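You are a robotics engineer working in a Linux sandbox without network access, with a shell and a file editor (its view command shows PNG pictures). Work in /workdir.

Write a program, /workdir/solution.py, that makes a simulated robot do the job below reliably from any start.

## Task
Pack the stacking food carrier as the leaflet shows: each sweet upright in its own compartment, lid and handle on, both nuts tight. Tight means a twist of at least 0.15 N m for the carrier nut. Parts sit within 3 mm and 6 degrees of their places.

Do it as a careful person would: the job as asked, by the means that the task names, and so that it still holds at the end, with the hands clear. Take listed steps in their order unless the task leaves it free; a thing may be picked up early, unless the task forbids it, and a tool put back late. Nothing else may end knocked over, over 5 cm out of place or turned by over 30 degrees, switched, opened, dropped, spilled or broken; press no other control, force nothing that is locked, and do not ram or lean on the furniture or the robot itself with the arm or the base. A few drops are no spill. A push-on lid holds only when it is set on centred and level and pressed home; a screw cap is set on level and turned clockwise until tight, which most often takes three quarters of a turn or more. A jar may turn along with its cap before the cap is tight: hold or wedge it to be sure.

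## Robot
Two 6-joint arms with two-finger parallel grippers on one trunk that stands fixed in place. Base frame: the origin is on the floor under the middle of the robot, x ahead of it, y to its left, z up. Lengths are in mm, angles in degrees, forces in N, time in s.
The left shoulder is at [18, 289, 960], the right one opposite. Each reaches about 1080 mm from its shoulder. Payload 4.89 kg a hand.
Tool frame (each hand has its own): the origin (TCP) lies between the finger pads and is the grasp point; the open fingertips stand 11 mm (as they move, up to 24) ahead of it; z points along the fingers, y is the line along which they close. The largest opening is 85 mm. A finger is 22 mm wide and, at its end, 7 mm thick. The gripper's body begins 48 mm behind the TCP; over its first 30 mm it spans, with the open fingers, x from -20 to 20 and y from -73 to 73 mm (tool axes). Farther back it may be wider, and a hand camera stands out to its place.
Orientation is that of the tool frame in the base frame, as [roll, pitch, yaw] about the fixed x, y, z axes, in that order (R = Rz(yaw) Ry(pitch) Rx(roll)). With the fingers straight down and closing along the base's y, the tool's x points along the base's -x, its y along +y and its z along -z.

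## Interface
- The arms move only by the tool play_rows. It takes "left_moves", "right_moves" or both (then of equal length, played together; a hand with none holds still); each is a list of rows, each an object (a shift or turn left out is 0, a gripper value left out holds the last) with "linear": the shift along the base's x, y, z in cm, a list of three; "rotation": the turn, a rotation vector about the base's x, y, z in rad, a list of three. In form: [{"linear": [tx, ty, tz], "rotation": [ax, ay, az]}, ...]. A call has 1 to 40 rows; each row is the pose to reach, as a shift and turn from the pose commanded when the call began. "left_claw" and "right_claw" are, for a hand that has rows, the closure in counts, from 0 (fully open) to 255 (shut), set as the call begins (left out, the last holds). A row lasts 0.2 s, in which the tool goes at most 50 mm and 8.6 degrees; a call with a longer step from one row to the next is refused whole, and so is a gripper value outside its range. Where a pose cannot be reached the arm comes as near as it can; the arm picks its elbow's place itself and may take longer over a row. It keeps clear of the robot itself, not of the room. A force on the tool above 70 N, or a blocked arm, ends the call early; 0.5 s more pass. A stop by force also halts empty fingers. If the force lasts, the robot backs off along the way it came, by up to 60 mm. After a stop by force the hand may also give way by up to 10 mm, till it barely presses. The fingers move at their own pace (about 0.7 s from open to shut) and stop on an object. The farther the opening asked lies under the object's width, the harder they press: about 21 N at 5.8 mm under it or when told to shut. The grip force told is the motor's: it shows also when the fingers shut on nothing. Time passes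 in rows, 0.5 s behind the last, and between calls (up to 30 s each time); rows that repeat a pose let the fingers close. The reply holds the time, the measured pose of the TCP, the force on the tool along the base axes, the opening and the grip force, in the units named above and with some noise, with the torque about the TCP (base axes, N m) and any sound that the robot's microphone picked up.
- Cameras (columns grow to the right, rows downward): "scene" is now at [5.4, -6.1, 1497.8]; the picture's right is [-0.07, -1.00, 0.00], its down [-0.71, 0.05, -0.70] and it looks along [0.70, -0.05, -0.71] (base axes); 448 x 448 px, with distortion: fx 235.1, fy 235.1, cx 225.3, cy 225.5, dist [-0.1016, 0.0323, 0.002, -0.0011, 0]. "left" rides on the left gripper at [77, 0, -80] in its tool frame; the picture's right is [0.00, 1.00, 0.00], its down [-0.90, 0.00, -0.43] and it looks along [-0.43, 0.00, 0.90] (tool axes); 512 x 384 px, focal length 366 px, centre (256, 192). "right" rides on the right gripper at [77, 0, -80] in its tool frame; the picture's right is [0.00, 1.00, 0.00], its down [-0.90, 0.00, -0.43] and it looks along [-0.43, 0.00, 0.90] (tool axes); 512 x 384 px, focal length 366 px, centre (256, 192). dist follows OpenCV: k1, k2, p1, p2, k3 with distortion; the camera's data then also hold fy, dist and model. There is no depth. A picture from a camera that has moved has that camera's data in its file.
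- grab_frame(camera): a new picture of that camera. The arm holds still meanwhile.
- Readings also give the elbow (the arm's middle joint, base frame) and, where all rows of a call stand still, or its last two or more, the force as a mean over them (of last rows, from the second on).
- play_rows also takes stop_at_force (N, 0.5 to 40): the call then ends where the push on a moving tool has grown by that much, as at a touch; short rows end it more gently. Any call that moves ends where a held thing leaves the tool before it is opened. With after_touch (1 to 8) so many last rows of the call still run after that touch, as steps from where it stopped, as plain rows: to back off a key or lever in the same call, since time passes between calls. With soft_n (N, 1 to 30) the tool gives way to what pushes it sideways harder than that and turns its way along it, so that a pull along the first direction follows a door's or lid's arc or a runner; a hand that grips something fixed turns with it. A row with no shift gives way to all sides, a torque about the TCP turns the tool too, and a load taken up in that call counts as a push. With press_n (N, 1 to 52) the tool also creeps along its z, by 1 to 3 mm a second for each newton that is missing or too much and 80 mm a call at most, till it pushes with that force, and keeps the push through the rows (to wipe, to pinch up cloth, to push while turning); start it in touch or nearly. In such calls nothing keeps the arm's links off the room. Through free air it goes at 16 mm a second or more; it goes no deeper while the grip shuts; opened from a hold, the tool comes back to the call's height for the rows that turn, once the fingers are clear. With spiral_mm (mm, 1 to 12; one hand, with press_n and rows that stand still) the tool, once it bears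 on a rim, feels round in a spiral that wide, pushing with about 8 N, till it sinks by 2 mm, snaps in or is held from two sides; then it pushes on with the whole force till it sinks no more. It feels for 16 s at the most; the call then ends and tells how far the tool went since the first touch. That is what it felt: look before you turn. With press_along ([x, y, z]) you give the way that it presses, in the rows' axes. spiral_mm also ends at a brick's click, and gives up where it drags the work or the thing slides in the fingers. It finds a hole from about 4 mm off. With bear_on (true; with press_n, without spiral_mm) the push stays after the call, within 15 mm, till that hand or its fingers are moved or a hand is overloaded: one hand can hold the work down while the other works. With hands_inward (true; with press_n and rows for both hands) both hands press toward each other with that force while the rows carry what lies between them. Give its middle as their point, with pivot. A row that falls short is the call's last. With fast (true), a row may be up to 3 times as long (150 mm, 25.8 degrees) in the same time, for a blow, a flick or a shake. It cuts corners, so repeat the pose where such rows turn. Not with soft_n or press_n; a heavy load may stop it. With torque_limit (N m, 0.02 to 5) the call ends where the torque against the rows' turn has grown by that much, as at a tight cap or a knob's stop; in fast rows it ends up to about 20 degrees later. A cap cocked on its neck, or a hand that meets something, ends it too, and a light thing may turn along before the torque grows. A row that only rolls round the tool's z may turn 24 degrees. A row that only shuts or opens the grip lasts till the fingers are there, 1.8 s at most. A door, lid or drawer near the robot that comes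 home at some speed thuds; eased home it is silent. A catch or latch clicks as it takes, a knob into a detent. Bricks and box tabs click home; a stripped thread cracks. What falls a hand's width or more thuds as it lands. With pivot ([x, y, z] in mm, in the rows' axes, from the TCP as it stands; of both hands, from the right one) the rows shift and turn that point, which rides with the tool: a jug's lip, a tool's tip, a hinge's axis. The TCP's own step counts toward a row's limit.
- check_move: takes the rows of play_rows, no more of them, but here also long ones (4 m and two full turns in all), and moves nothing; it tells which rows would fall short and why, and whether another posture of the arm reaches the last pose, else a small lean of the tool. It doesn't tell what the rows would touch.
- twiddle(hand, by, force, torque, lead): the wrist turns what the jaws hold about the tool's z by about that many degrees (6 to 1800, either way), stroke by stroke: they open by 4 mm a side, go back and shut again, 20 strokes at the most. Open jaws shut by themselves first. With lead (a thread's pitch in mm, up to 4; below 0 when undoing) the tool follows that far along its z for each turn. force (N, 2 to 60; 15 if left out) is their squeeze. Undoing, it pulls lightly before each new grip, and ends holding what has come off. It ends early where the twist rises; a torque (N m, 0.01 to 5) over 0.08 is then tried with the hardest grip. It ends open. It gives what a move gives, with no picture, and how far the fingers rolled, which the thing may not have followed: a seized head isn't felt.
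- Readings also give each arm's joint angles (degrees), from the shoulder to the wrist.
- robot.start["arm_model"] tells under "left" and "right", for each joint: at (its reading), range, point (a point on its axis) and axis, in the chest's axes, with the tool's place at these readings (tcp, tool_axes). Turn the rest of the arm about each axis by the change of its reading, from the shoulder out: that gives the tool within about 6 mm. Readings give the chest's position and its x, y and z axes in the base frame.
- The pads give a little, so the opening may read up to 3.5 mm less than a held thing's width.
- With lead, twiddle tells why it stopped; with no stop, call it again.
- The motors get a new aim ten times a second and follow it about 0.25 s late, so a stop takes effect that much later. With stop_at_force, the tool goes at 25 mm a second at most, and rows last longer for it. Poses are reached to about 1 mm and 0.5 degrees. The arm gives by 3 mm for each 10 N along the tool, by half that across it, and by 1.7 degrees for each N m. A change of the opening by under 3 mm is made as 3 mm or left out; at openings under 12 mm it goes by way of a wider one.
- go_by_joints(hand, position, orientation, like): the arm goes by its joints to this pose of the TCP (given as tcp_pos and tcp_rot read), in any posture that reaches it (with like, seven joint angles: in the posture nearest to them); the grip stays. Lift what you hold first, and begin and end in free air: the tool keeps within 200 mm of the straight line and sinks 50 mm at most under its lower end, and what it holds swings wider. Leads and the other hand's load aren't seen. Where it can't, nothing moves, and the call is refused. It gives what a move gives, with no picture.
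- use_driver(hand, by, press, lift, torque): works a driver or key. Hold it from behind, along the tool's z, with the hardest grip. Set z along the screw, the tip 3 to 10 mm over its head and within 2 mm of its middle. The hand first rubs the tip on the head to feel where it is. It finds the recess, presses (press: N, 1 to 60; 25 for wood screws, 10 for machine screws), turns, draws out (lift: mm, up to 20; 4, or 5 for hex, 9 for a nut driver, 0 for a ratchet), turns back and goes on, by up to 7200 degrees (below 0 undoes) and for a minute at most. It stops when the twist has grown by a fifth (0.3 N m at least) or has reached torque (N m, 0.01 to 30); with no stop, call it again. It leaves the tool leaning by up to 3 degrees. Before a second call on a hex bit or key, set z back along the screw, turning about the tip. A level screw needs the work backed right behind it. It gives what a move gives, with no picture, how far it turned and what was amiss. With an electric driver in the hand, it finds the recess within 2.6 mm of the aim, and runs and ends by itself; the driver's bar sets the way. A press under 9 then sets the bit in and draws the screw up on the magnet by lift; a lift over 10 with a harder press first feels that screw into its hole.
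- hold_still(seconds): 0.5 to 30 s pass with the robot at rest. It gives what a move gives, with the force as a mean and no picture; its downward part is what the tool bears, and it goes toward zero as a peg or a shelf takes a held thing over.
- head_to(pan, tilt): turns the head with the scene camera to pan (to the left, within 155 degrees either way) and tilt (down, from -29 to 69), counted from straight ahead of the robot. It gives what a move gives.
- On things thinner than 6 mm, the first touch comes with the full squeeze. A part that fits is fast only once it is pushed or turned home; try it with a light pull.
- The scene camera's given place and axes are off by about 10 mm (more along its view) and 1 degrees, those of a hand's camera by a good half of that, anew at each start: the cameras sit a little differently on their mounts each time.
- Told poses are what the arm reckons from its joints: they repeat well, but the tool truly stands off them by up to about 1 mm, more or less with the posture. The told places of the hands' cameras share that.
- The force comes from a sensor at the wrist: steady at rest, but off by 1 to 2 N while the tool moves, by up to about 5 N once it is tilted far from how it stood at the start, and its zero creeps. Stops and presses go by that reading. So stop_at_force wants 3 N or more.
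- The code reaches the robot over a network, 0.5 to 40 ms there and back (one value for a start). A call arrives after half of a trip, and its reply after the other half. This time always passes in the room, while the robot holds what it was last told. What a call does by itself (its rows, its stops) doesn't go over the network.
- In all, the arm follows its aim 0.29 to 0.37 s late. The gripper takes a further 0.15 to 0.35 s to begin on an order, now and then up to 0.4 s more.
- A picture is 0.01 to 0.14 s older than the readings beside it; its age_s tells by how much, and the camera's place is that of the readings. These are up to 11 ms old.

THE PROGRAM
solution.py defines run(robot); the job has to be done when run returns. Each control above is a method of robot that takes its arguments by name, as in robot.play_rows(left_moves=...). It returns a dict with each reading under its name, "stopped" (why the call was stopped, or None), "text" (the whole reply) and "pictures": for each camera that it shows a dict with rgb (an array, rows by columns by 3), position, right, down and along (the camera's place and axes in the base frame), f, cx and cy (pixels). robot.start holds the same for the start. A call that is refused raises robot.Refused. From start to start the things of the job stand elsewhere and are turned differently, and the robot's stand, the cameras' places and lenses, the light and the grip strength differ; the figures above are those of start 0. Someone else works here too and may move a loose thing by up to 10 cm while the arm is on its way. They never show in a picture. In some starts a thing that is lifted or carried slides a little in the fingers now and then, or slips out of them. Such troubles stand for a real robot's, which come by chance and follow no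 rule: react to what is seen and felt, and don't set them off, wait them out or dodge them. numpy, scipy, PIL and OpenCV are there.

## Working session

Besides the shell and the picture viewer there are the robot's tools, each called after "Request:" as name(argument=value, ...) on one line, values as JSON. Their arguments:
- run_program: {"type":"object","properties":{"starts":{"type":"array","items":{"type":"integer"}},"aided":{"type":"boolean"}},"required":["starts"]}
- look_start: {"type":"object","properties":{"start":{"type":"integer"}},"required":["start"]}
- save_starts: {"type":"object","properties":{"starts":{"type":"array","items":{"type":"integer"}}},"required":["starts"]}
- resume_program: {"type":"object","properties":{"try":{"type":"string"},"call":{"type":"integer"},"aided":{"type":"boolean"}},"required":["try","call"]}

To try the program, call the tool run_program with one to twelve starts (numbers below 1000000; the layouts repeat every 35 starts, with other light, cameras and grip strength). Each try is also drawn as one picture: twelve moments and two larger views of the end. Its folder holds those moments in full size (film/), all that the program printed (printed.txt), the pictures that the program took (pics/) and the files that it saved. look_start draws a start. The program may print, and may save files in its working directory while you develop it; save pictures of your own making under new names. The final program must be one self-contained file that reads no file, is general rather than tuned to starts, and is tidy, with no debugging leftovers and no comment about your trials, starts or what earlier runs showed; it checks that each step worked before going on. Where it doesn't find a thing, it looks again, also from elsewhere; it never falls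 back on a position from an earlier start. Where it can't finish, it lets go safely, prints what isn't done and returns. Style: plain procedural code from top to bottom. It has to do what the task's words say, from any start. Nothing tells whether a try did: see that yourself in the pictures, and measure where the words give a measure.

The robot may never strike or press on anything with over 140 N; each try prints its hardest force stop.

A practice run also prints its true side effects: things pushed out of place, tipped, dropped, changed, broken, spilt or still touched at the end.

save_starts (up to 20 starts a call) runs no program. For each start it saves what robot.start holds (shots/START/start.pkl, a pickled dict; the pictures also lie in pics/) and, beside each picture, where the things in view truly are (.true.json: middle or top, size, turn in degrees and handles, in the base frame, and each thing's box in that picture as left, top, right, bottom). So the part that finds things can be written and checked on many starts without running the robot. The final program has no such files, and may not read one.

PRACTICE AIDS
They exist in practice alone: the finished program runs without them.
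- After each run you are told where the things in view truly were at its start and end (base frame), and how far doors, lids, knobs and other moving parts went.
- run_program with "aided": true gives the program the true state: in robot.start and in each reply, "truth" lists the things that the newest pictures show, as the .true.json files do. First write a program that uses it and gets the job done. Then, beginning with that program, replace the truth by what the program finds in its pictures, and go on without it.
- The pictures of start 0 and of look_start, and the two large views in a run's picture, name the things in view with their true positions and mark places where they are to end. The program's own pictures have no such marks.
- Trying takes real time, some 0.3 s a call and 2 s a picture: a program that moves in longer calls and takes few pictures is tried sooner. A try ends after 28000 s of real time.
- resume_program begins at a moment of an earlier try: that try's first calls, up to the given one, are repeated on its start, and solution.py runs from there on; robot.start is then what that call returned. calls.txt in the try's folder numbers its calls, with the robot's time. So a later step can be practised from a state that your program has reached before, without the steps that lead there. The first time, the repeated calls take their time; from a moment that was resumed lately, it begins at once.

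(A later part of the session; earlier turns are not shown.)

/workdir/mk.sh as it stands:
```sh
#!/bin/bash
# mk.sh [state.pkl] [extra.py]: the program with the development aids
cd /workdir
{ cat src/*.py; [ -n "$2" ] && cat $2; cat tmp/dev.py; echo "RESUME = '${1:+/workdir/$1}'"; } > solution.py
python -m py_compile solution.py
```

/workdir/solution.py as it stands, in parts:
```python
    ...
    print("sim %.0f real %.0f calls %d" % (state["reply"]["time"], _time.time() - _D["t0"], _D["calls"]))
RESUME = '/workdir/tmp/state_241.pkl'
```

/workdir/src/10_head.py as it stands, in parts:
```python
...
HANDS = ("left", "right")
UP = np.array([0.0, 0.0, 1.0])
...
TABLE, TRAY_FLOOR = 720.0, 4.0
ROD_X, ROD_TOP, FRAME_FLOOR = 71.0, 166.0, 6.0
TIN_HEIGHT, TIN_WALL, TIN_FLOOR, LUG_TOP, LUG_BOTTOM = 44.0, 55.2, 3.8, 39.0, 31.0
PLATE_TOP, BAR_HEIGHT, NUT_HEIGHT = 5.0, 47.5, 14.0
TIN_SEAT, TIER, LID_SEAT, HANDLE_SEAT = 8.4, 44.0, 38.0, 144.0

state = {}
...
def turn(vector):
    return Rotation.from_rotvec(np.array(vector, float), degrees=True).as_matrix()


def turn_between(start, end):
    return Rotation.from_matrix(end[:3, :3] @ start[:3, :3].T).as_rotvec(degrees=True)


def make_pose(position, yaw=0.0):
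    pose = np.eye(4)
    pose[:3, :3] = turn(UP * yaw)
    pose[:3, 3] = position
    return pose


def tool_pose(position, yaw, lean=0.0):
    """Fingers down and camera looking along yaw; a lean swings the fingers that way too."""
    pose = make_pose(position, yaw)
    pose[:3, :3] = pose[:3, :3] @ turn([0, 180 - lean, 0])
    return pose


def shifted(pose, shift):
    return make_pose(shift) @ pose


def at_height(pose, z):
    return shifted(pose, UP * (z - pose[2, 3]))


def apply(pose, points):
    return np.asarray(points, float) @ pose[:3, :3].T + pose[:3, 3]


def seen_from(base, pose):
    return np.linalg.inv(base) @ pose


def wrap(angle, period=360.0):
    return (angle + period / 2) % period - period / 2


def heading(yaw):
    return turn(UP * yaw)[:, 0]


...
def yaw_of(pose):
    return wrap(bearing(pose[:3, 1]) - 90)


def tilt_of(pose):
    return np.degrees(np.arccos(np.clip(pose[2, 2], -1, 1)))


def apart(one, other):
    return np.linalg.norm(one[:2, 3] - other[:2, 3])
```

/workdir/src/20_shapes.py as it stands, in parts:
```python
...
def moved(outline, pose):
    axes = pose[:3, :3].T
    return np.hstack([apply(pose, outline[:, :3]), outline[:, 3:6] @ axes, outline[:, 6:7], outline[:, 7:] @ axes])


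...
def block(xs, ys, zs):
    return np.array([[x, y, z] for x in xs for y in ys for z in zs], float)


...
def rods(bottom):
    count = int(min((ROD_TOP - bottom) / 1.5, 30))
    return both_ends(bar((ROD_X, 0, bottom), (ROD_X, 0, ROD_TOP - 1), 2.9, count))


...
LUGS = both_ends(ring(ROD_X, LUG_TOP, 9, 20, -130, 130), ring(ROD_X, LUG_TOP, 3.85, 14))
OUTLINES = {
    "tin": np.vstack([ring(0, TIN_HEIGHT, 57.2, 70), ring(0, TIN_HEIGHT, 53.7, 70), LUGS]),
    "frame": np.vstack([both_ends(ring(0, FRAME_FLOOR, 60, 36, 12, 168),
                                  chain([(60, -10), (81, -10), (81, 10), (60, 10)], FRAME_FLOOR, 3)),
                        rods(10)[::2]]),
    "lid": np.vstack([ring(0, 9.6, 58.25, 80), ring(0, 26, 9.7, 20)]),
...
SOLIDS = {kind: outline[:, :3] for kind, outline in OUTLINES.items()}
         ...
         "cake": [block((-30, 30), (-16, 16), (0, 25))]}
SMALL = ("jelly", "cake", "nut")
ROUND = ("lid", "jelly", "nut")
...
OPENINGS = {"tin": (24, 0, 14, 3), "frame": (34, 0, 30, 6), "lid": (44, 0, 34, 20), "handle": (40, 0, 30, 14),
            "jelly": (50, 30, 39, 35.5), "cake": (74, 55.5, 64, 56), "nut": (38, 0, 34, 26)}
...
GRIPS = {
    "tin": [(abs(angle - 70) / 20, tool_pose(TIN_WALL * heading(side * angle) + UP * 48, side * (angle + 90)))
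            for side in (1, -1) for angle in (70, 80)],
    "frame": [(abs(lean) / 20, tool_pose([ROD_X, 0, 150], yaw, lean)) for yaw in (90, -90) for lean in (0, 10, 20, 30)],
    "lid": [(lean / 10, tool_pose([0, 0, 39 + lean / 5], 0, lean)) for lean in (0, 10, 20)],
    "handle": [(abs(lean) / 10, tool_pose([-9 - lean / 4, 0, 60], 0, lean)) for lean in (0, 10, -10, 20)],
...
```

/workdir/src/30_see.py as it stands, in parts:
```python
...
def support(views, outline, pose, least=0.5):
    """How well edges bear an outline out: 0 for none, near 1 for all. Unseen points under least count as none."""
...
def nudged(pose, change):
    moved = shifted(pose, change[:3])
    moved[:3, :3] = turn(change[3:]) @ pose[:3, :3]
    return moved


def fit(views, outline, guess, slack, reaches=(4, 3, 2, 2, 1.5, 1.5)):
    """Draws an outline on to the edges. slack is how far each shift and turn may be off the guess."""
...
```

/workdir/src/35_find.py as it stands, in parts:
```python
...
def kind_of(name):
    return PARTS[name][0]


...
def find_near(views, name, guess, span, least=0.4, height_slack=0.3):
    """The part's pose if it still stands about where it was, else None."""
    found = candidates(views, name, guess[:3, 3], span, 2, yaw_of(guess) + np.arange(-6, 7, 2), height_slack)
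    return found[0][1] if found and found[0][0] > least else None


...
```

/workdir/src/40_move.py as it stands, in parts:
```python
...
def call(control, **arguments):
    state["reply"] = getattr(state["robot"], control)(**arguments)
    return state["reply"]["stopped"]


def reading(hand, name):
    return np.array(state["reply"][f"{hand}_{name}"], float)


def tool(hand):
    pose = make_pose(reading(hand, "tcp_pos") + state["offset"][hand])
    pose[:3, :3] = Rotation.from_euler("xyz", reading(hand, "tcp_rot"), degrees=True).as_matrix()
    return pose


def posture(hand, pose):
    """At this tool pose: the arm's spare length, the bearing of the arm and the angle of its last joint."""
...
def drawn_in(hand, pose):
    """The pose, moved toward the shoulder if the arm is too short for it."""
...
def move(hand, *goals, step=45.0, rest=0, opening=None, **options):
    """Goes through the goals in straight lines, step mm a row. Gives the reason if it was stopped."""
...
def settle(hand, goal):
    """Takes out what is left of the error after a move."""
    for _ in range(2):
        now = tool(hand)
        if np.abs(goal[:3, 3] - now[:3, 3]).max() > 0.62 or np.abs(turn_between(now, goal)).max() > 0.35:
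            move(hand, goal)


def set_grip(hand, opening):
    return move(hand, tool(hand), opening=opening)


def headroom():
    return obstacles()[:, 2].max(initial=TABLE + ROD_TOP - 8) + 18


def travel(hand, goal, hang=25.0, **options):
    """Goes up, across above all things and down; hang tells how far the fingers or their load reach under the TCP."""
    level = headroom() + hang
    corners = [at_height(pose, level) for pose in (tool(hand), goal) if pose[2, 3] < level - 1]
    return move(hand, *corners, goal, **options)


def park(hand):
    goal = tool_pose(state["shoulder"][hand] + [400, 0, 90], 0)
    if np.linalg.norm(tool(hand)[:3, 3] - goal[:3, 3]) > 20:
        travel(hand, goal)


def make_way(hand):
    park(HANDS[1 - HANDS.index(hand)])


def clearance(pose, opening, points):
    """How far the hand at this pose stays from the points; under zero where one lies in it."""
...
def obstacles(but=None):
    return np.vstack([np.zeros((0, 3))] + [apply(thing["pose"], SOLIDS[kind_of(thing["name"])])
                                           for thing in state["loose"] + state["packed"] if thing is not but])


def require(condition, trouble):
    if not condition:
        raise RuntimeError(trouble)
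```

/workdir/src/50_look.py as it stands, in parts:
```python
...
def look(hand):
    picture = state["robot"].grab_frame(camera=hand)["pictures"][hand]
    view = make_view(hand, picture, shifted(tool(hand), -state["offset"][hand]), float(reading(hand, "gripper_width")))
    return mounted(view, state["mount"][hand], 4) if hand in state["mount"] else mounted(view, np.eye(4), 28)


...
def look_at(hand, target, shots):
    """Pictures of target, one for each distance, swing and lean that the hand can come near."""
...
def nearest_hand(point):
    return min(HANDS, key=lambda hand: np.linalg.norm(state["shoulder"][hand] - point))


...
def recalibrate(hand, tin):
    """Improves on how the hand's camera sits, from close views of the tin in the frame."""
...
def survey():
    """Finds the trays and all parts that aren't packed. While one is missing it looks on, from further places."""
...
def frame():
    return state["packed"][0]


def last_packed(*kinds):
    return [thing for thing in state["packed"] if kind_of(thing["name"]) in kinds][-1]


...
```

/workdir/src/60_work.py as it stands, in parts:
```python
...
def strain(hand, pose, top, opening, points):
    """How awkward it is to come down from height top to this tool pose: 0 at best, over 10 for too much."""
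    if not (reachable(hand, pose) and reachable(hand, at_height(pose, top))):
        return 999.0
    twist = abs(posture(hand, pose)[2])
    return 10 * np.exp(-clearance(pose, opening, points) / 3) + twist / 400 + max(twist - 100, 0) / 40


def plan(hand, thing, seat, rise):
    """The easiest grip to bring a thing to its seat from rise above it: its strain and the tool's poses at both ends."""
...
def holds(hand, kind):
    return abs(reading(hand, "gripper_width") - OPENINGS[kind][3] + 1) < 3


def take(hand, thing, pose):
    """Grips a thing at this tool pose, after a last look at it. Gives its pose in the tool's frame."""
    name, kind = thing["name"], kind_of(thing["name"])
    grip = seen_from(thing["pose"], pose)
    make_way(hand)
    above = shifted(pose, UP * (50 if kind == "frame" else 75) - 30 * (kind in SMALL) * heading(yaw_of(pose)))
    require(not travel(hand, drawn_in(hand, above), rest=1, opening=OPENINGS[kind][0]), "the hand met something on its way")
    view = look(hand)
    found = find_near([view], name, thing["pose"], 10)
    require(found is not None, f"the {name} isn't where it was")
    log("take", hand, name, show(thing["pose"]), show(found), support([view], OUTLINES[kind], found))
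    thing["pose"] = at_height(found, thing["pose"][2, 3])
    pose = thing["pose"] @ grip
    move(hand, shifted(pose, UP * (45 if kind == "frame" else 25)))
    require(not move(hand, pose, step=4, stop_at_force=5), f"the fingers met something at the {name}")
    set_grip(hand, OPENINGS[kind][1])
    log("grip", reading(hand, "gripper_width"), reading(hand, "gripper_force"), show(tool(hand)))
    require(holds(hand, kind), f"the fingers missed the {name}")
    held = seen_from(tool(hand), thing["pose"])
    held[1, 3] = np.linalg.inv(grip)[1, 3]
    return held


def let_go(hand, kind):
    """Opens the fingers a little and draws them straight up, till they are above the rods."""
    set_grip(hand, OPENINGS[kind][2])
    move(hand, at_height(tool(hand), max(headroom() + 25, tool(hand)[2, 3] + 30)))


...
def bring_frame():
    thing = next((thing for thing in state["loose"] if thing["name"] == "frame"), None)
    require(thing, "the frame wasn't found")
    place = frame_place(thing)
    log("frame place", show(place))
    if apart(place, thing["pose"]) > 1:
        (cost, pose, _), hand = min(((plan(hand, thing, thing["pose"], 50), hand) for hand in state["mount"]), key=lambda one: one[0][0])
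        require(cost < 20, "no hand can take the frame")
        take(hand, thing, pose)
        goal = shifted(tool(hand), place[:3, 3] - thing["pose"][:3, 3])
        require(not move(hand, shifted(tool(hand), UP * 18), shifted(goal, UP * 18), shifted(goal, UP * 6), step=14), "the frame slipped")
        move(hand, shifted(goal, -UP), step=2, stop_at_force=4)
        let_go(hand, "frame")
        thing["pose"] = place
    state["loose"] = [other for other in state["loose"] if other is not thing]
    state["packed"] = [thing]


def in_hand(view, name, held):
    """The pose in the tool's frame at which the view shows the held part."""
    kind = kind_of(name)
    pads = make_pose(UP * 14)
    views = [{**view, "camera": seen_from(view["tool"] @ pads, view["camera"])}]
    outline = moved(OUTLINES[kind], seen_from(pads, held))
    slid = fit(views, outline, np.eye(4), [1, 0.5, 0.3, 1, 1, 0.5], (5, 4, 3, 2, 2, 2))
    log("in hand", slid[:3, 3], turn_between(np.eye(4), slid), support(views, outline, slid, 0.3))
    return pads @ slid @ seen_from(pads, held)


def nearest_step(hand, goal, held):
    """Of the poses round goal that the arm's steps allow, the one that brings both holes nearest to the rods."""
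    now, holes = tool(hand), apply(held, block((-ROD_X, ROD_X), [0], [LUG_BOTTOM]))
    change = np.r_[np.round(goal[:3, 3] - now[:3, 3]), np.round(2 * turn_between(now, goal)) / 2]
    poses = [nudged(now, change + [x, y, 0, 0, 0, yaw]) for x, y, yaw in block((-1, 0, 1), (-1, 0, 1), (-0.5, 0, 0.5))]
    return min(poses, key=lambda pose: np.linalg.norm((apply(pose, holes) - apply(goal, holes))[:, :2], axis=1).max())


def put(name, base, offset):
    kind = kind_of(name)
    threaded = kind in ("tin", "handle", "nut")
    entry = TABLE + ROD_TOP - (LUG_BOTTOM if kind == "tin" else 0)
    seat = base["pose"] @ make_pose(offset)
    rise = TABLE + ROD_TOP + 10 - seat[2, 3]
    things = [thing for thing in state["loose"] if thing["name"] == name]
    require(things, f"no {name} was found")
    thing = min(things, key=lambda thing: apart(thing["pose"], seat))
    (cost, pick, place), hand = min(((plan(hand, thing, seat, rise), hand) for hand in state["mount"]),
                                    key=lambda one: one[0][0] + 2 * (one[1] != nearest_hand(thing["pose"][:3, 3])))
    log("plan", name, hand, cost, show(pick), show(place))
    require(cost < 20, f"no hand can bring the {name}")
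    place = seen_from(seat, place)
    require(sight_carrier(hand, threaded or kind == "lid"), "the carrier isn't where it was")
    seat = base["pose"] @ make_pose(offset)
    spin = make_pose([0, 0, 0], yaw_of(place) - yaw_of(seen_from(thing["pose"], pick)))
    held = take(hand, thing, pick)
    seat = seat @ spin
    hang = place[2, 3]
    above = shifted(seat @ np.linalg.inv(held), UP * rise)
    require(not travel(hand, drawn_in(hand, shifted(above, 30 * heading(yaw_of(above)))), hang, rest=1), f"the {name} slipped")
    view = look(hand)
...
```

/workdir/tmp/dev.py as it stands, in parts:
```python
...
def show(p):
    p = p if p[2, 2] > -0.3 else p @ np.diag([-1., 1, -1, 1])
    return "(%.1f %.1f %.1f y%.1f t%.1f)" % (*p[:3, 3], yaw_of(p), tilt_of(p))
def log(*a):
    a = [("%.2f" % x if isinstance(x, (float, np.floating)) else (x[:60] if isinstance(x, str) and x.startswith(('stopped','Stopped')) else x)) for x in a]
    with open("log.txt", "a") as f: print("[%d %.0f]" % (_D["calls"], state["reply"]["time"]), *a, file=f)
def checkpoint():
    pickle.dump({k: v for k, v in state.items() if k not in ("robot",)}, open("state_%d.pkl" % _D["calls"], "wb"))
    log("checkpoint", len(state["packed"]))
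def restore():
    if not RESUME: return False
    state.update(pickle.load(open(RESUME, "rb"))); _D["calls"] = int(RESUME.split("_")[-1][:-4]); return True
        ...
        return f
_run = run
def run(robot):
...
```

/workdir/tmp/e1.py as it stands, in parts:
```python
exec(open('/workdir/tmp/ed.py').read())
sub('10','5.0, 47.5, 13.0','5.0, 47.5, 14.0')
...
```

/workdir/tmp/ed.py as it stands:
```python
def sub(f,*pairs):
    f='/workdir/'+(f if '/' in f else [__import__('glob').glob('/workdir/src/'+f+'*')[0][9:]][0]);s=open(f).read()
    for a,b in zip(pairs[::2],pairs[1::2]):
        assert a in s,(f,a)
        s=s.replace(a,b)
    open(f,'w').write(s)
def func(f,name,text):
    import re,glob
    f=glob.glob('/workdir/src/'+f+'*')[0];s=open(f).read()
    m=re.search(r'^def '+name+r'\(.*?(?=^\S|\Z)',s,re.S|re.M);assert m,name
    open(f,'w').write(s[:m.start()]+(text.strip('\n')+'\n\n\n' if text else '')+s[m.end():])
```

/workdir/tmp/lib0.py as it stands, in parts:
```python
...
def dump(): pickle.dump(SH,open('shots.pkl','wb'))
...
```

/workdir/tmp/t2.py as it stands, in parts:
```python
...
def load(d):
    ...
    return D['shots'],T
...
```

View /workdir/tmp/a.png

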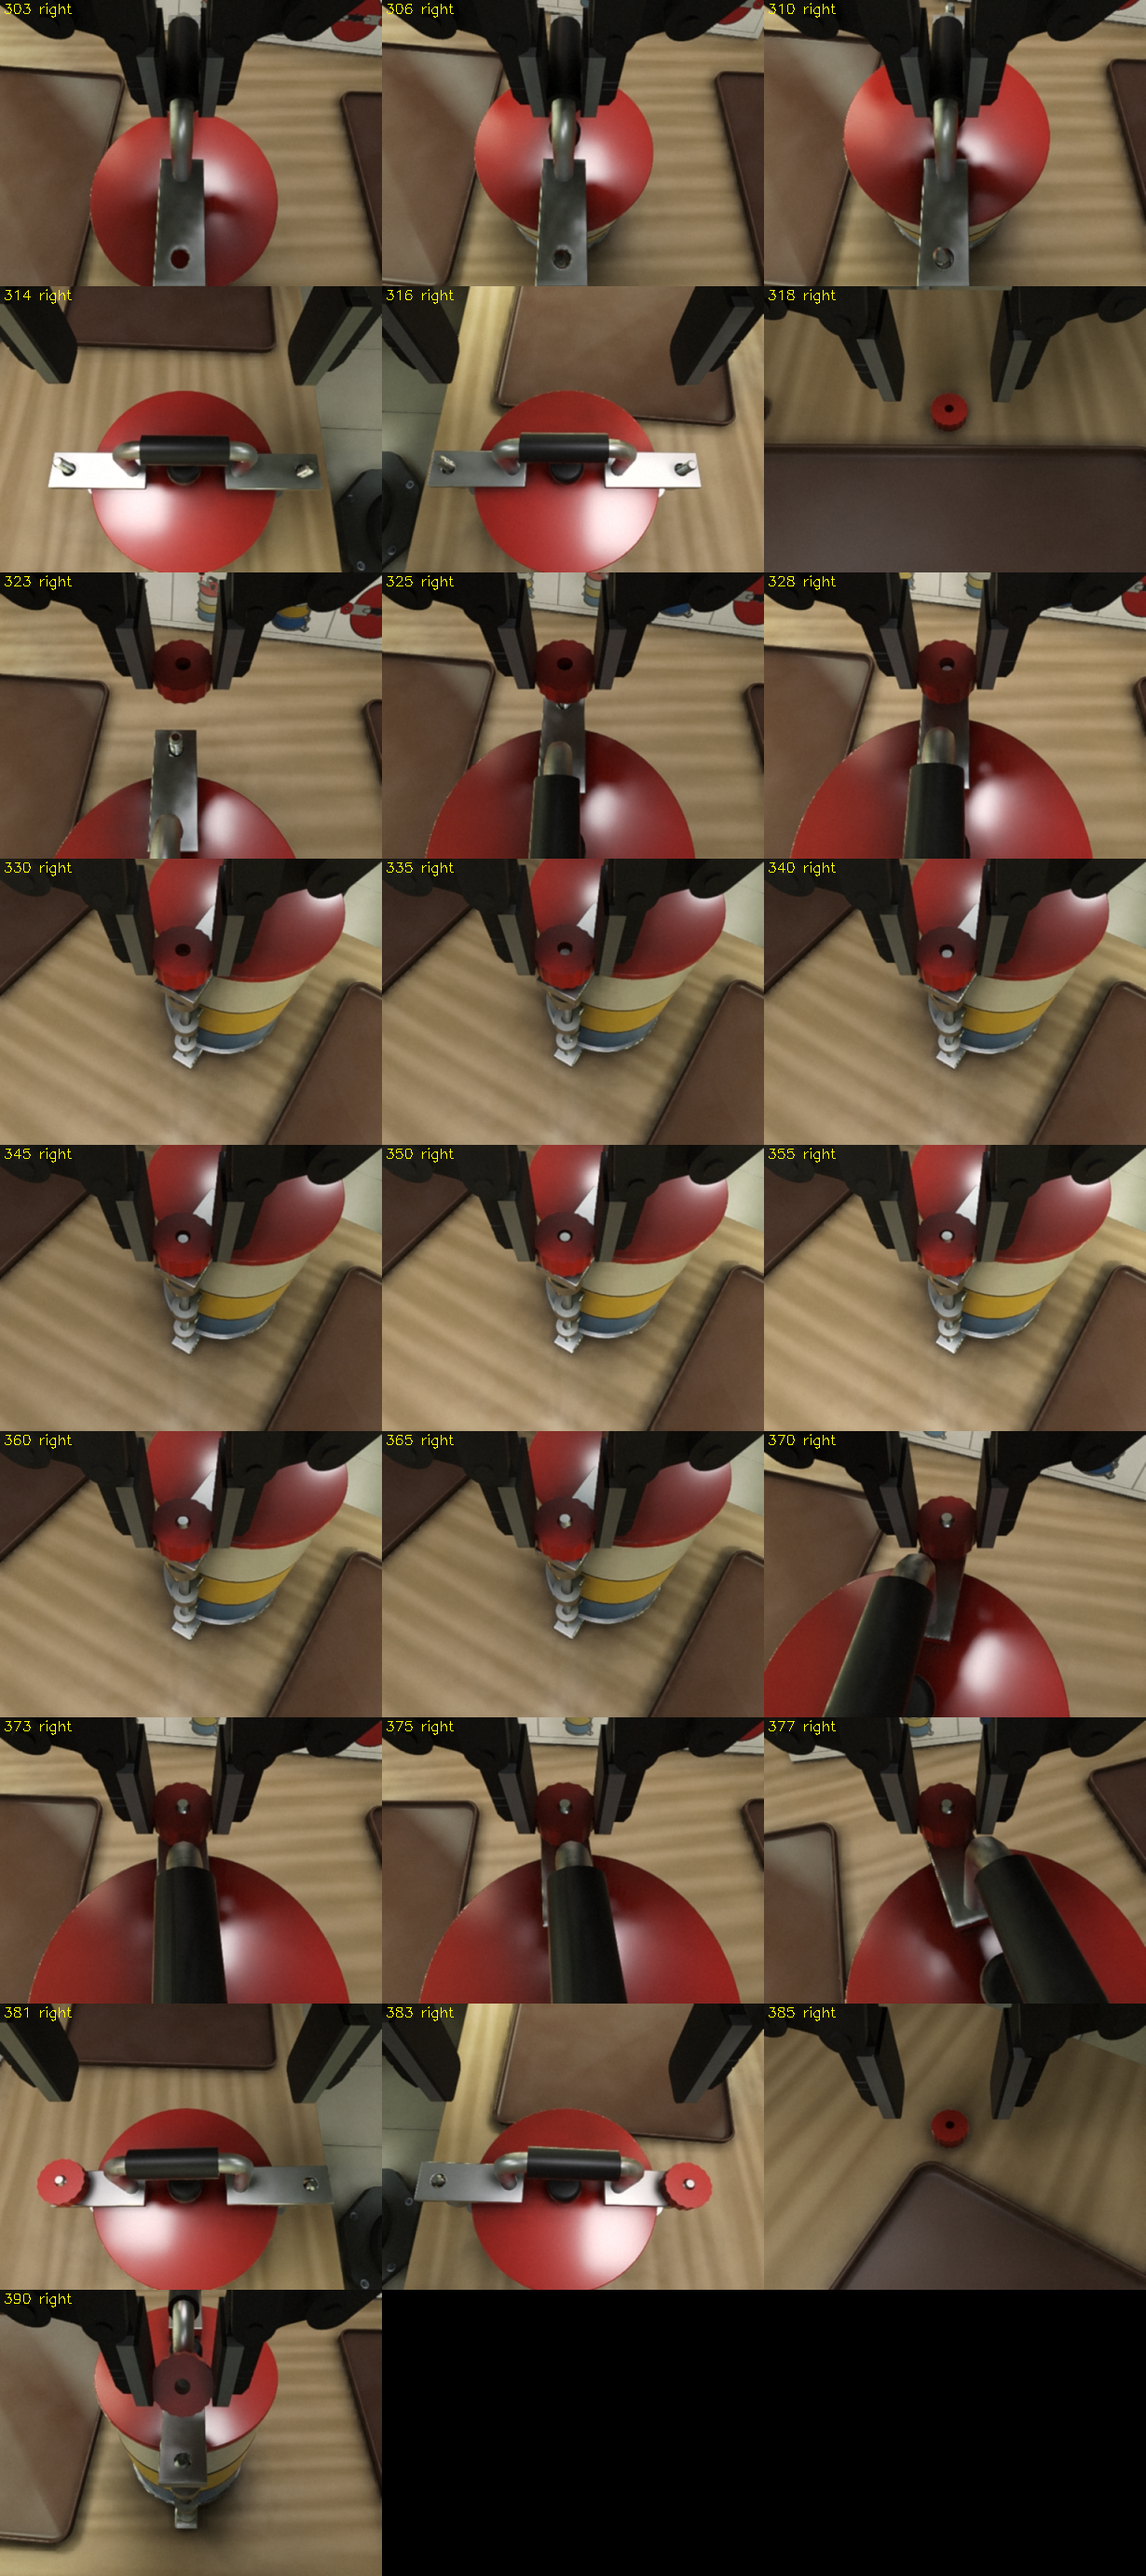

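```bash
cd /workdir && cat > tmp/e2.py <<'EOF'
exec(open('/workdir/tmp/ed.py').read())
sub('10','''TIN_SEAT, TIER, LID_SEAT, HANDLE_SEAT = 8.4, 44.0, 38.0, 144.0
''','''TIN_SEAT, TIER, LID_SEAT, HANDLE_SEAT = 8.4, 44.0, 38.0, 144.2
THREAD, PITCH, TIGHT = 6.7, 1.0, 0.3

# The leaflet's steps: each part with its place on the frame or, for sweets and the lid, in the top tin.
QUARTERS = [(x, y, TIN_FLOOR) for x in (22.6, -22.6) for y in (22.6, -22.6)]
STEPS = ([("blue tin", (0, 0, TIN_SEAT))] + [("green jelly", place) for place in QUARTERS]
         + [("yellow tin", (0, 0, TIN_SEAT + TIER))] + [("pink jelly", place) for place in QUARTERS]
         + [("white tin", (0, 0, TIN_SEAT + 2 * TIER))] + [("cake", (0, y, TIN_FLOOR)) for y in (20.0, -20.0)]
         + [("lid", (0, 0, LID_SEAT)), ("handle", (0, 0, HANDLE_SEAT))]
         + [("nut", (x, 0, HANDLE_SEAT + PLATE_TOP + THREAD)) for x in (ROD_X, -ROD_X)])
''')
sub('20','SMALL = (','THREADED = ("tin", "handle", "nut")\nSMALL = (')
func('50','sight_carrier','''
def seat_of(step):
    name, place = STEPS[step]
    return (frame() if kind_of(name) in THREADED else last_packed("tin"))["pose"] @ make_pose(place)


def forget(thing):
    for group in ("loose", "packed"):
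        state[group] = [other for other in state[group] if other is not thing]


def is_seated(views, thing):
    kind, seat = kind_of(thing["name"]), shifted(seat_of(thing["step"]), -UP * thing.get("sunk", 0))
    pose = find_near(views, thing["name"], seat, 6, 0.4 if kind == "handle" else 0.55, 3)
    if pose is None:
        log("not seen", thing["name"], support(views, OUTLINES[kind], seat))
        return False
    log("seated", thing["name"], show(seen_from(seat, pose)), support(views, OUTLINES[kind], pose))
    thing["pose"] = at_height(pose, seat[2, 3])
    return apart(pose, seat) < 2.6 and abs(pose[2, 3] - seat[2, 3]) < 3 and abs(yaw_of(seen_from(seat, pose))) < 5


def carrier_views(hand):
    """Close pictures of the carrier's top from both sides."""
    top = last_packed("frame", "tin", "lid")
    target = apply(top["pose"], UP * {"frame": 30, "tin": TIN_HEIGHT, "lid": 12}[kind_of(top["name"])])
    across = wrap(yaw_of(frame()["pose"]) + 90 - posture(hand, tool_pose(target, 0))[1], 180)
    swings = [across, across - np.copysign(min(180, 150 + abs(across)), across)]
    swings.sort(key=lambda swing: abs(swing - posture(hand, tool(hand))[2]))
    return look_at(hand, target, [(max(TABLE + 290 - target[2], 180), swing, -5) for swing in swings])


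def follow_carrier(top, pose):
    carry = at_height(pose, top["pose"][2, 3]) @ np.linalg.inv(top["pose"])
    for thing in state["packed"]:
        thing["pose"] = carry @ thing["pose"]


def sight_carrier(hand, fresh=None):
    """Finds the carrier anew, and strikes off the packed parts that aren't in their places; fresh was just brought."""
    views = carrier_views(hand)
    if fresh is last_packed("frame", "tin", "lid") and not is_seated(views, fresh):
        forget(fresh)
    top = last_packed("frame", "tin", "lid")
    pose = find_near(views, top["name"], top["pose"], 8, 0.5, 3)
    require(pose is not None, "the carrier isn't where it was")
    follow_carrier(top, pose)
    upper = [thing for thing in state["packed"] if thing["step"] > top["step"]]
    if kind_of(top["name"]) == "tin":
        top["pose"] = fit(views, LUGS, top["pose"], [2, 2, 0, 0, 0, 2])
        frame()["pose"] = at_height(top["pose"], TABLE)
    if not (top["name"] == "lid" and upper):
        bare = 30 if top is frame() else apply(top["pose"], SOLIDS[kind_of(top["name"])][0])[2] - TABLE + 4
        frame()["pose"] = fit(views, rods(bare), frame()["pose"], [1, 1, 0, 0, 0, 1], (2.5, 2, 2, 1.5, 1.5))
        log("carrier", hand, top["name"], show(pose), "frame", show(frame()["pose"]), support(views, OUTLINES[kind_of(top["name"])], pose), support(views, rods(bare), frame()["pose"]))
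    for thing in upper:
        if not is_seated(views, thing):
            forget(thing)
    state["sighted"] = hand
''')
func('60','take','''
def take(hand, thing, pose):
    """Grips a thing at this tool pose, after a last look at it. Gives its pose in the tool's frame."""
    name, kind = thing["name"], kind_of(thing["name"])
    grip, wide = seen_from(thing["pose"], pose), OPENINGS[kind][0]
    make_way(hand)
    above = shifted(pose, UP * (50 if pose[2, 3] > TABLE + 120 else 75))
    outlook = shifted(above, -30 * heading(yaw_of(pose)))
    if kind not in SMALL or clearance(outlook, wide, obstacles()) < 8:
        outlook = above
    require(not travel(hand, drawn_in(hand, outlook), rest=1, opening=wide), "the hand met something on its way")
    view = look(hand)
    found = find_near([view], name, thing["pose"], 10)
    require(found is not None, f"the {name} isn't where it was")
    log("take", hand, name, show(thing["pose"]), show(found), support([view], OUTLINES[kind], found))
    thing["pose"] = at_height(found, thing["pose"][2, 3])
    pose = thing["pose"] @ grip
    near = shifted(pose, UP * (45 if kind == "frame" else 25))
    move(hand, at_height(pose, above[2, 3]), near, rest=1)
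    settle(hand, near)
    require(not move(hand, pose, step=4, stop_at_force=5), f"the fingers met something at the {name}")
    set_grip(hand, OPENINGS[kind][1])
    log("grip", reading(hand, "gripper_width"), reading(hand, "gripper_force"), show(tool(hand)))
    require(holds(hand, kind), f"the fingers missed the {name}")
    held = seen_from(tool(hand), thing["pose"])
    held[1, 3] = np.linalg.inv(grip)[1, 3]
    return held
''')
sub('60','''    state["loose"] = [other for other in state["loose"] if other is not thing]
    state["packed"] = [thing]
''','''    forget(thing)
    state["packed"] = [{**thing, "step": -1}]
''')
s=open('/workdir/src/60_work.py').read()
s=s[:s.index('def in_hand(')]+'''def in_hand(view, name, held):
    """The pose in the tool's frame at which the view shows the held part."""
    kind = kind_of(name)
    pads = make_pose(UP * 14)
    views = [{**view, "camera": seen_from(view["tool"] @ pads, view["camera"])}]
    outline, reaches = moved(OUTLINES[kind], seen_from(pads, held)), (5, 4, 3, 2, 2, 2)
    firm = fit(views, outline, np.eye(4), [1, 0.5, 0.3, 1, 1, 0.5], reaches)
    slides = [fit(views, outline, nudged(np.eye(4), np.array([0, 0, down, 0, swing, 0.0])), [1, 0.5, 3, 2, 3, 0.5], reaches)
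              for down in (0, 3, 6, 9) for swing in (-20, -10, -4, 0, 4, 10, 20)]
    slid = max(slides, key=lambda pose: support(views, outline, pose, 0.3) - tilt_of(pose) / 300)
    log("in hand", firm[:3, 3], turn_between(np.eye(4), firm), support(views, outline, firm, 0.3), slid[:3, 3], turn_between(np.eye(4), slid), support(views, outline, slid, 0.3))
    if support(views, outline, slid, 0.3) < support(views, outline, firm, 0.3) + 0.05 and np.linalg.norm(firm[:3, 3]) < 1.2:
        slid = firm
    require(support(views, outline, slid, 0.3) > 0.35, f"the {name} doesn't sit in the fingers")
    return pads @ slid @ seen_from(pads, held)


def nearest_step(hand, goal, held):
    """Of the poses round goal that the arm's steps allow, the one that brings both holes nearest to the rods."""
    now, holes = tool(hand), apply(held, block((-ROD_X, ROD_X), [0], [LUG_BOTTOM]))
    change = np.r_[np.round(goal[:3, 3] - now[:3, 3]), np.round(2 * turn_between(now, goal)) / 2]
    poses = [nudged(now, change + [x, y, 0, 0, 0, yaw]) for x, y, yaw in block((-1, 0, 1), (-1, 0, 1), (-0.5, 0, 0.5))]
    return min(poses, key=lambda pose: np.linalg.norm((apply(pose, holes) - apply(goal, holes))[:, :2], axis=1).max())


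def hover(hand, thing, seat):
    """Brings the held thing over its seat, and sees how it sits in the fingers. Gives the tool pose that seats it."""
    above = at_height(seat, headroom()) @ np.linalg.inv(thing["held"])
    aside = drawn_in(hand, shifted(above, 30 * heading(yaw_of(above))))
    travel(hand, aside, above[2, 3] - headroom(), rest=1)
    require(holds(hand, kind_of(thing["name"])), f"the {thing['name']} slipped out")
    thing["held"] = in_hand(look(hand), thing["name"], thing["held"])
    return seat @ np.linalg.inv(thing["held"])


def thread_on(hand, thing, seat):
    """Starts the held part on the rods. Where it meets their tips, it lifts off and tries a little to the side."""
    kind = kind_of(thing["name"])
    tips = TABLE + ROD_TOP - (LUG_BOTTOM if kind == "tin" else 0) - seat[2, 3]
    hops = sorted((hop for hop in block(range(-2, 3), range(-2, 3), [0]) if hop.sum() % 2 == 0), key=np.linalg.norm)
    for hop in hops[:1] + hops[:9]:
        goal = shifted(hover(hand, thing, seat), hop)
        above = shifted(goal, UP * (tips + 4))
        move(hand, at_height(goal, tool(hand)[2, 3]), above, step=20, rest=1)
        settle(hand, above if kind == "nut" else nearest_step(hand, above, thing["held"]))
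        log("over", hop, (tool(hand) @ thing["held"] - above @ thing["held"])[:3, 3], turn_between(above, tool(hand)))
        stopped = move(hand, shifted(tool(hand), -UP * 11), step=2, stop_at_force=4)
        log("entry", stopped, (tool(hand) - goal)[:3, 3], reading(hand, "force"))
        if not stopped:
            return at_height(tool(hand), goal[2, 3])
    raise RuntimeError(f"the {thing['name']} doesn't go on the rods")


def set_down(hand, thing, seat, threaded=False):
    """Carries the held thing to its seat, lowers it till it touches there, and lets it go."""
    name, kind = thing["name"], kind_of(thing["name"])
    if threaded:
        goal = thread_on(hand, thing, seat)
    else:
        goal = hover(hand, thing, seat)
        above = drawn_in(hand, at_height(goal, tool(hand)[2, 3]))
        move(hand, above, rest=1)
        settle(hand, above)
    stopped = move(hand, at_height(goal, min(goal[2, 3] + 6, tool(hand)[2, 3])), step=5, stop_at_force=8 if threaded else 5)
    log("down", stopped, (tool(hand) - goal)[:3, 3], reading(hand, "force"))
    if not stopped:
        stopped = move(hand, shifted(goal, -UP * (0.5 if kind == "cake" else 5)), step=1, stop_at_force=3)
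    log("seat", stopped, (tool(hand) - goal)[:3, 3], reading(hand, "force"))
    require(abs(tool(hand)[2, 3] - goal[2, 3]) < 3.5, f"the {name} didn't come down on its place")
    state["load"] = None
    thing["pose"] = seat
    let_go(hand, kind)


def free_hands():
    """Puts a held part back where it stood, and takes both hands up out of the way."""
    if state["load"]:
        hand, thing = state["load"]
        state["load"] = None
        if holds(hand, kind_of(thing["name"])):
            set_down(hand, thing, thing["pose"])
    for hand in HANDS:
        set_grip(hand, min(reading(hand, "gripper_width") + 8, 85))
        move(hand, at_height(tool(hand), max(tool(hand)[2, 3], headroom() + 25)))


def pack(step):
    """Brings one part to its place, and looks whether it is there."""
    name, seat = STEPS[step][0], seat_of(step)
    things = [thing for thing in state["loose"] if thing["name"] == name]
    require(things, f"no {name} was found")
    thing = min(things, key=lambda thing: apart(thing["pose"], seat))
    plans = [(plan(hand, thing, seat, TABLE + ROD_TOP + 10 - seat[2, 3]), hand) for hand in state["mount"]]
    (cost, pick, place), hand = min(plans, key=lambda one: one[0][0] + 2 * (one[1] != nearest_hand(thing["pose"][:3, 3])))
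    log("plan", name, hand, cost, show(pick), show(place))
    require(cost < 20, f"no hand can bring the {name}")
    spin = make_pose([0, 0, 0], yaw_of(seen_from(seat, place)) - yaw_of(seen_from(thing["pose"], pick)))
    if state["sighted"] != hand:
        sight_carrier(hand)
        require(next_step() == step, "a part has left its place")
    thing["held"] = take(hand, thing, pick)
    state.update(load=(hand, thing), sighted=None)
    set_down(hand, thing, seat_of(step) @ spin, kind_of(name) in THREADED)
    forget(thing)
    thing.update(pose=seat_of(step), step=step)
    state["packed"].append(thing)
    if step == 0:
        for each in HANDS:
            recalibrate(each, thing)
    sight_carrier(hand, thing)
    require(next_step() > step, f"the {name} or a part beside it isn't in its place")


def next_step():
    return min(set(range(len(STEPS) + 1)) - {thing["step"] for thing in state["packed"]})


# ---------------------------------------------------------------- tightening

def roll(hand, angle, pace, sink=0.0, **options):
    """Rolls the downward tool clockwise, pace degrees a row."""
    count = int(np.ceil(abs(angle) / pace))
    rows = [{"linear": [0, 0, -sink * share / 10], "rotation": [0, 0, -np.radians(angle * share)]}
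            for share in np.arange(1, count + 1) / count]
    return call("play_rows", **{f"{hand}_moves": rows}, **options)


def stroke(hand, nut, angle, pace, opening, limit):
    """Turns the nut by angle at most, from a new grip if the wrist needs one. Tells if the twist grew by limit."""
    twist = posture(hand, tool(hand))[2]
    if twist - min(angle, 100) < -155:
        set_grip(hand, 33)
        roll(hand, twist - 155, 23)
        twist = posture(hand, tool(hand))[2]
    set_grip(hand, opening)
    require(holds(hand, "nut"), "the fingers lost the nut")
    angle = min(angle, twist + 155)
    height = (shifted(seat_of(nut["step"]), -UP * (nut["sunk"] + PITCH * angle / 360)) @ np.linalg.inv(nut["held"]))[2, 3]
    stopped = roll(hand, angle, pace, round(tool(hand)[2, 3] - height), torque_limit=limit)
    nut["sunk"] += PITCH * (twist - posture(hand, tool(hand))[2]) / 360
    log("stroke", angle, stopped, nut["sunk"], show(tool(hand)), reading(hand, "force"), reading(hand, "wrist_torque"), reading(hand, "gripper_force"))
    return "torque" in (stopped or "")


def screw_down(nut, depth):
    """Turns a nut till it has sunk by depth or is tight."""
    hand = max(state["mount"], key=lambda hand: posture(hand, tool_pose(nut["pose"][:3, 3], 0))[0])
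    if state["sighted"] != hand:
        sight_carrier(hand)
        require(next_step() == len(STEPS), "a part has left its place")
    poses = [nut["pose"] @ make_pose([0, 0, 0], spin) @ GRIPS["nut"][0][1] for spin in range(0, 360, 15)]
    pose = min(poses, key=lambda pose: strain(hand, pose, pose[2, 3], OPENINGS["nut"][0], obstacles(nut)))
    nut.update(held=take(hand, nut, pose), sunk=nut.get("sunk", 0.0), tight=False)
    state["sighted"] = None
    for _ in range(14):
        left = 360 * (depth - nut["sunk"]) / PITCH
        if left < 20 or nut["tight"]:
            break
        if stroke(hand, nut, left, 23, 23, 0.1):
            nut["tight"] = experiment(hand, nut) or stroke(hand, nut, 70, 2, 0, TIGHT)
    let_go(hand, "nut")


def tighten():
    """Runs both nuts down before either bears, as one alone would lever the handle up, and tightens them in turn."""
    first, second = [thing for thing in state["packed"] if thing["name"] == "nut"]
    for nut, depth in ((first, THREAD - 1), (second, THREAD + 2), (first, THREAD + 2), (second, THREAD + 2)):
        checkpoint()
        screw_down(nut, depth)


def run(robot):
    start = robot.start
    state.update(robot=robot, reply=start, mount={}, loose=[], packed=[], offset={hand: np.zeros(3) for hand in HANDS},
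                 surveys=0, load=None, sighted=None)
    state["shoulder"] = {hand: np.add(start["chest position"], start["arm_model"][hand]["point"][0]) for hand in HANDS}
    resumed = restore()
    for attempt in range(TRIES):
        try:
            if attempt:
                free_hands()
            if attempt or not resumed:
                survey()
            if not state["packed"]:
                bring_frame()
            while next_step() < len(STEPS):
                checkpoint()
                pack(next_step())
            tighten()
            break
        except (RuntimeError, robot.Refused) as trouble:
            print(f"Trouble: {trouble}.")
            log("TROUBLE", trouble)
    for hand in HANDS:
        park(hand)
'''
open('/workdir/src/60_work.py','w').write(s)
sub('tmp/dev.py','_run = run','TRIES = globals().get("TRIES", 5)\nif "experiment" not in globals(): experiment = lambda *a: None\n_run = run')
import pickle
st=pickle.load(open('/workdir/tmp/state_241.pkl','rb'))
for i,t in enumerate(st['packed']): t['step']=i-1
pickle.dump(st,open('/workdir/tmp/state_241.pkl','wb'))
EOF
python tmp/e2.py && cat > tmp/x_nut.py <<'EOF'
TRIES = 1
def experiment(h, nut):
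    def tr(): return [(t["centre"], t["yaw"], t["tilt"]) for t in state["robot"].grab_frame(camera=h)["truth"] if "nut" in t["name"] or "handle" in t["name"]]
    n = state["xn"] = state.get("xn", 0) + 1
    set_grip(h, 33); roll(h, posture(h, tool(h))[2] - 100, 23); set_grip(h, 0)
    def tq():
        v = []
        for i in range(3): call("hold_still", seconds=0.5); v.append(reading(h, "wrist_torque")[2])
        return np.array(v)
    log("x0", tq(), tr())
    for i in range(25):
        roll(h, 4, 2); t = tq(); log("x", yaw_of(tool(h)), t, reading(h, "force"), tr())
        if t.mean() < -(0.25 if n < 3 else 0.7): break
    if n == 3:
        for i in range(5):
            roll(h, -3, 2); t = tq(); log("back", yaw_of(tool(h)), t, tr())
    return True
EOF
./mk.sh tmp/state_241.pkl tmp/x_nut.py
```

```text
(no output)
```

Request:
resume_program(try="011_start0", call=241, aided=true)

```text
start 0: the program ran to its end; ended at 1025 s after 336 calls; force stops 0; side effects: none; picture: runs/019_start0/film.png
truly, at the start (base frame, mm): carrier frame middle [865.0, -50.0, 803.0], turned -179.0 degrees; blue carrier tin middle [747.0, 167.0, 746.0], turned -48.0 degrees; yellow carrier tin middle [754.0, 299.0, 746.0], turned -48.0 degrees; white carrier tin middle [890.0, 159.0, 746.0], turned -48.0 degrees; carrier lid middle [898.0, 291.0, 738.0], turned -93.0 degrees; carrier handle middle [916.0, -311.0, 751.0], turned -90.0 degrees; green jelly mould middle [693.0, -247.0, 738.0], turned -90.0 degrees; green jelly mould middle [693.0, -313.0, 738.0], turned -90.0 degrees; green jelly mould middle [693.0, -379.0, 738.0], turned -90.0 degrees; green jelly mould middle [693.0, -445.0, 738.0], turned -90.0 degrees; pink jelly mould middle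 [761.0, -247.0, 738.0], turned -90.0 degrees; pink jelly mould middle [774.0, -309.0, 738.0], turned 83.0 degrees; pink jelly mould middle [761.0, -379.0, 738.0], turned -90.0 degrees; pink jelly mould middle [861.0, -507.0, 734.0], turned 95.0 degrees; layer cake middle [838.0, -261.0, 737.0], turned -90.0 degrees; layer cake middle [833.0, -374.0, 737.0], turned 37.0 degrees
truly, at the end (base frame, mm): carrier frame middle [766.0, -9.0, 803.0], turned 179.0 degrees; blue carrier tin middle [766.0, -10.0, 750.0], turned -1.0 degrees; yellow carrier tin middle [766.0, -10.0, 794.0], turned -1.0 degrees; white carrier tin middle [766.0, -10.0, 838.0], turned -1.0 degrees; carrier lid middle [766.0, -10.0, 868.0], turned -123.0 degrees; carrier handle middle [766.0, -10.0, 892.0], turned -1.0 degrees; carrier nut middle [695.0, -8.0, 877.0], turned -168.0 degrees
Trouble: a part has left its place.
sim 1024 real 954 calls 577
```

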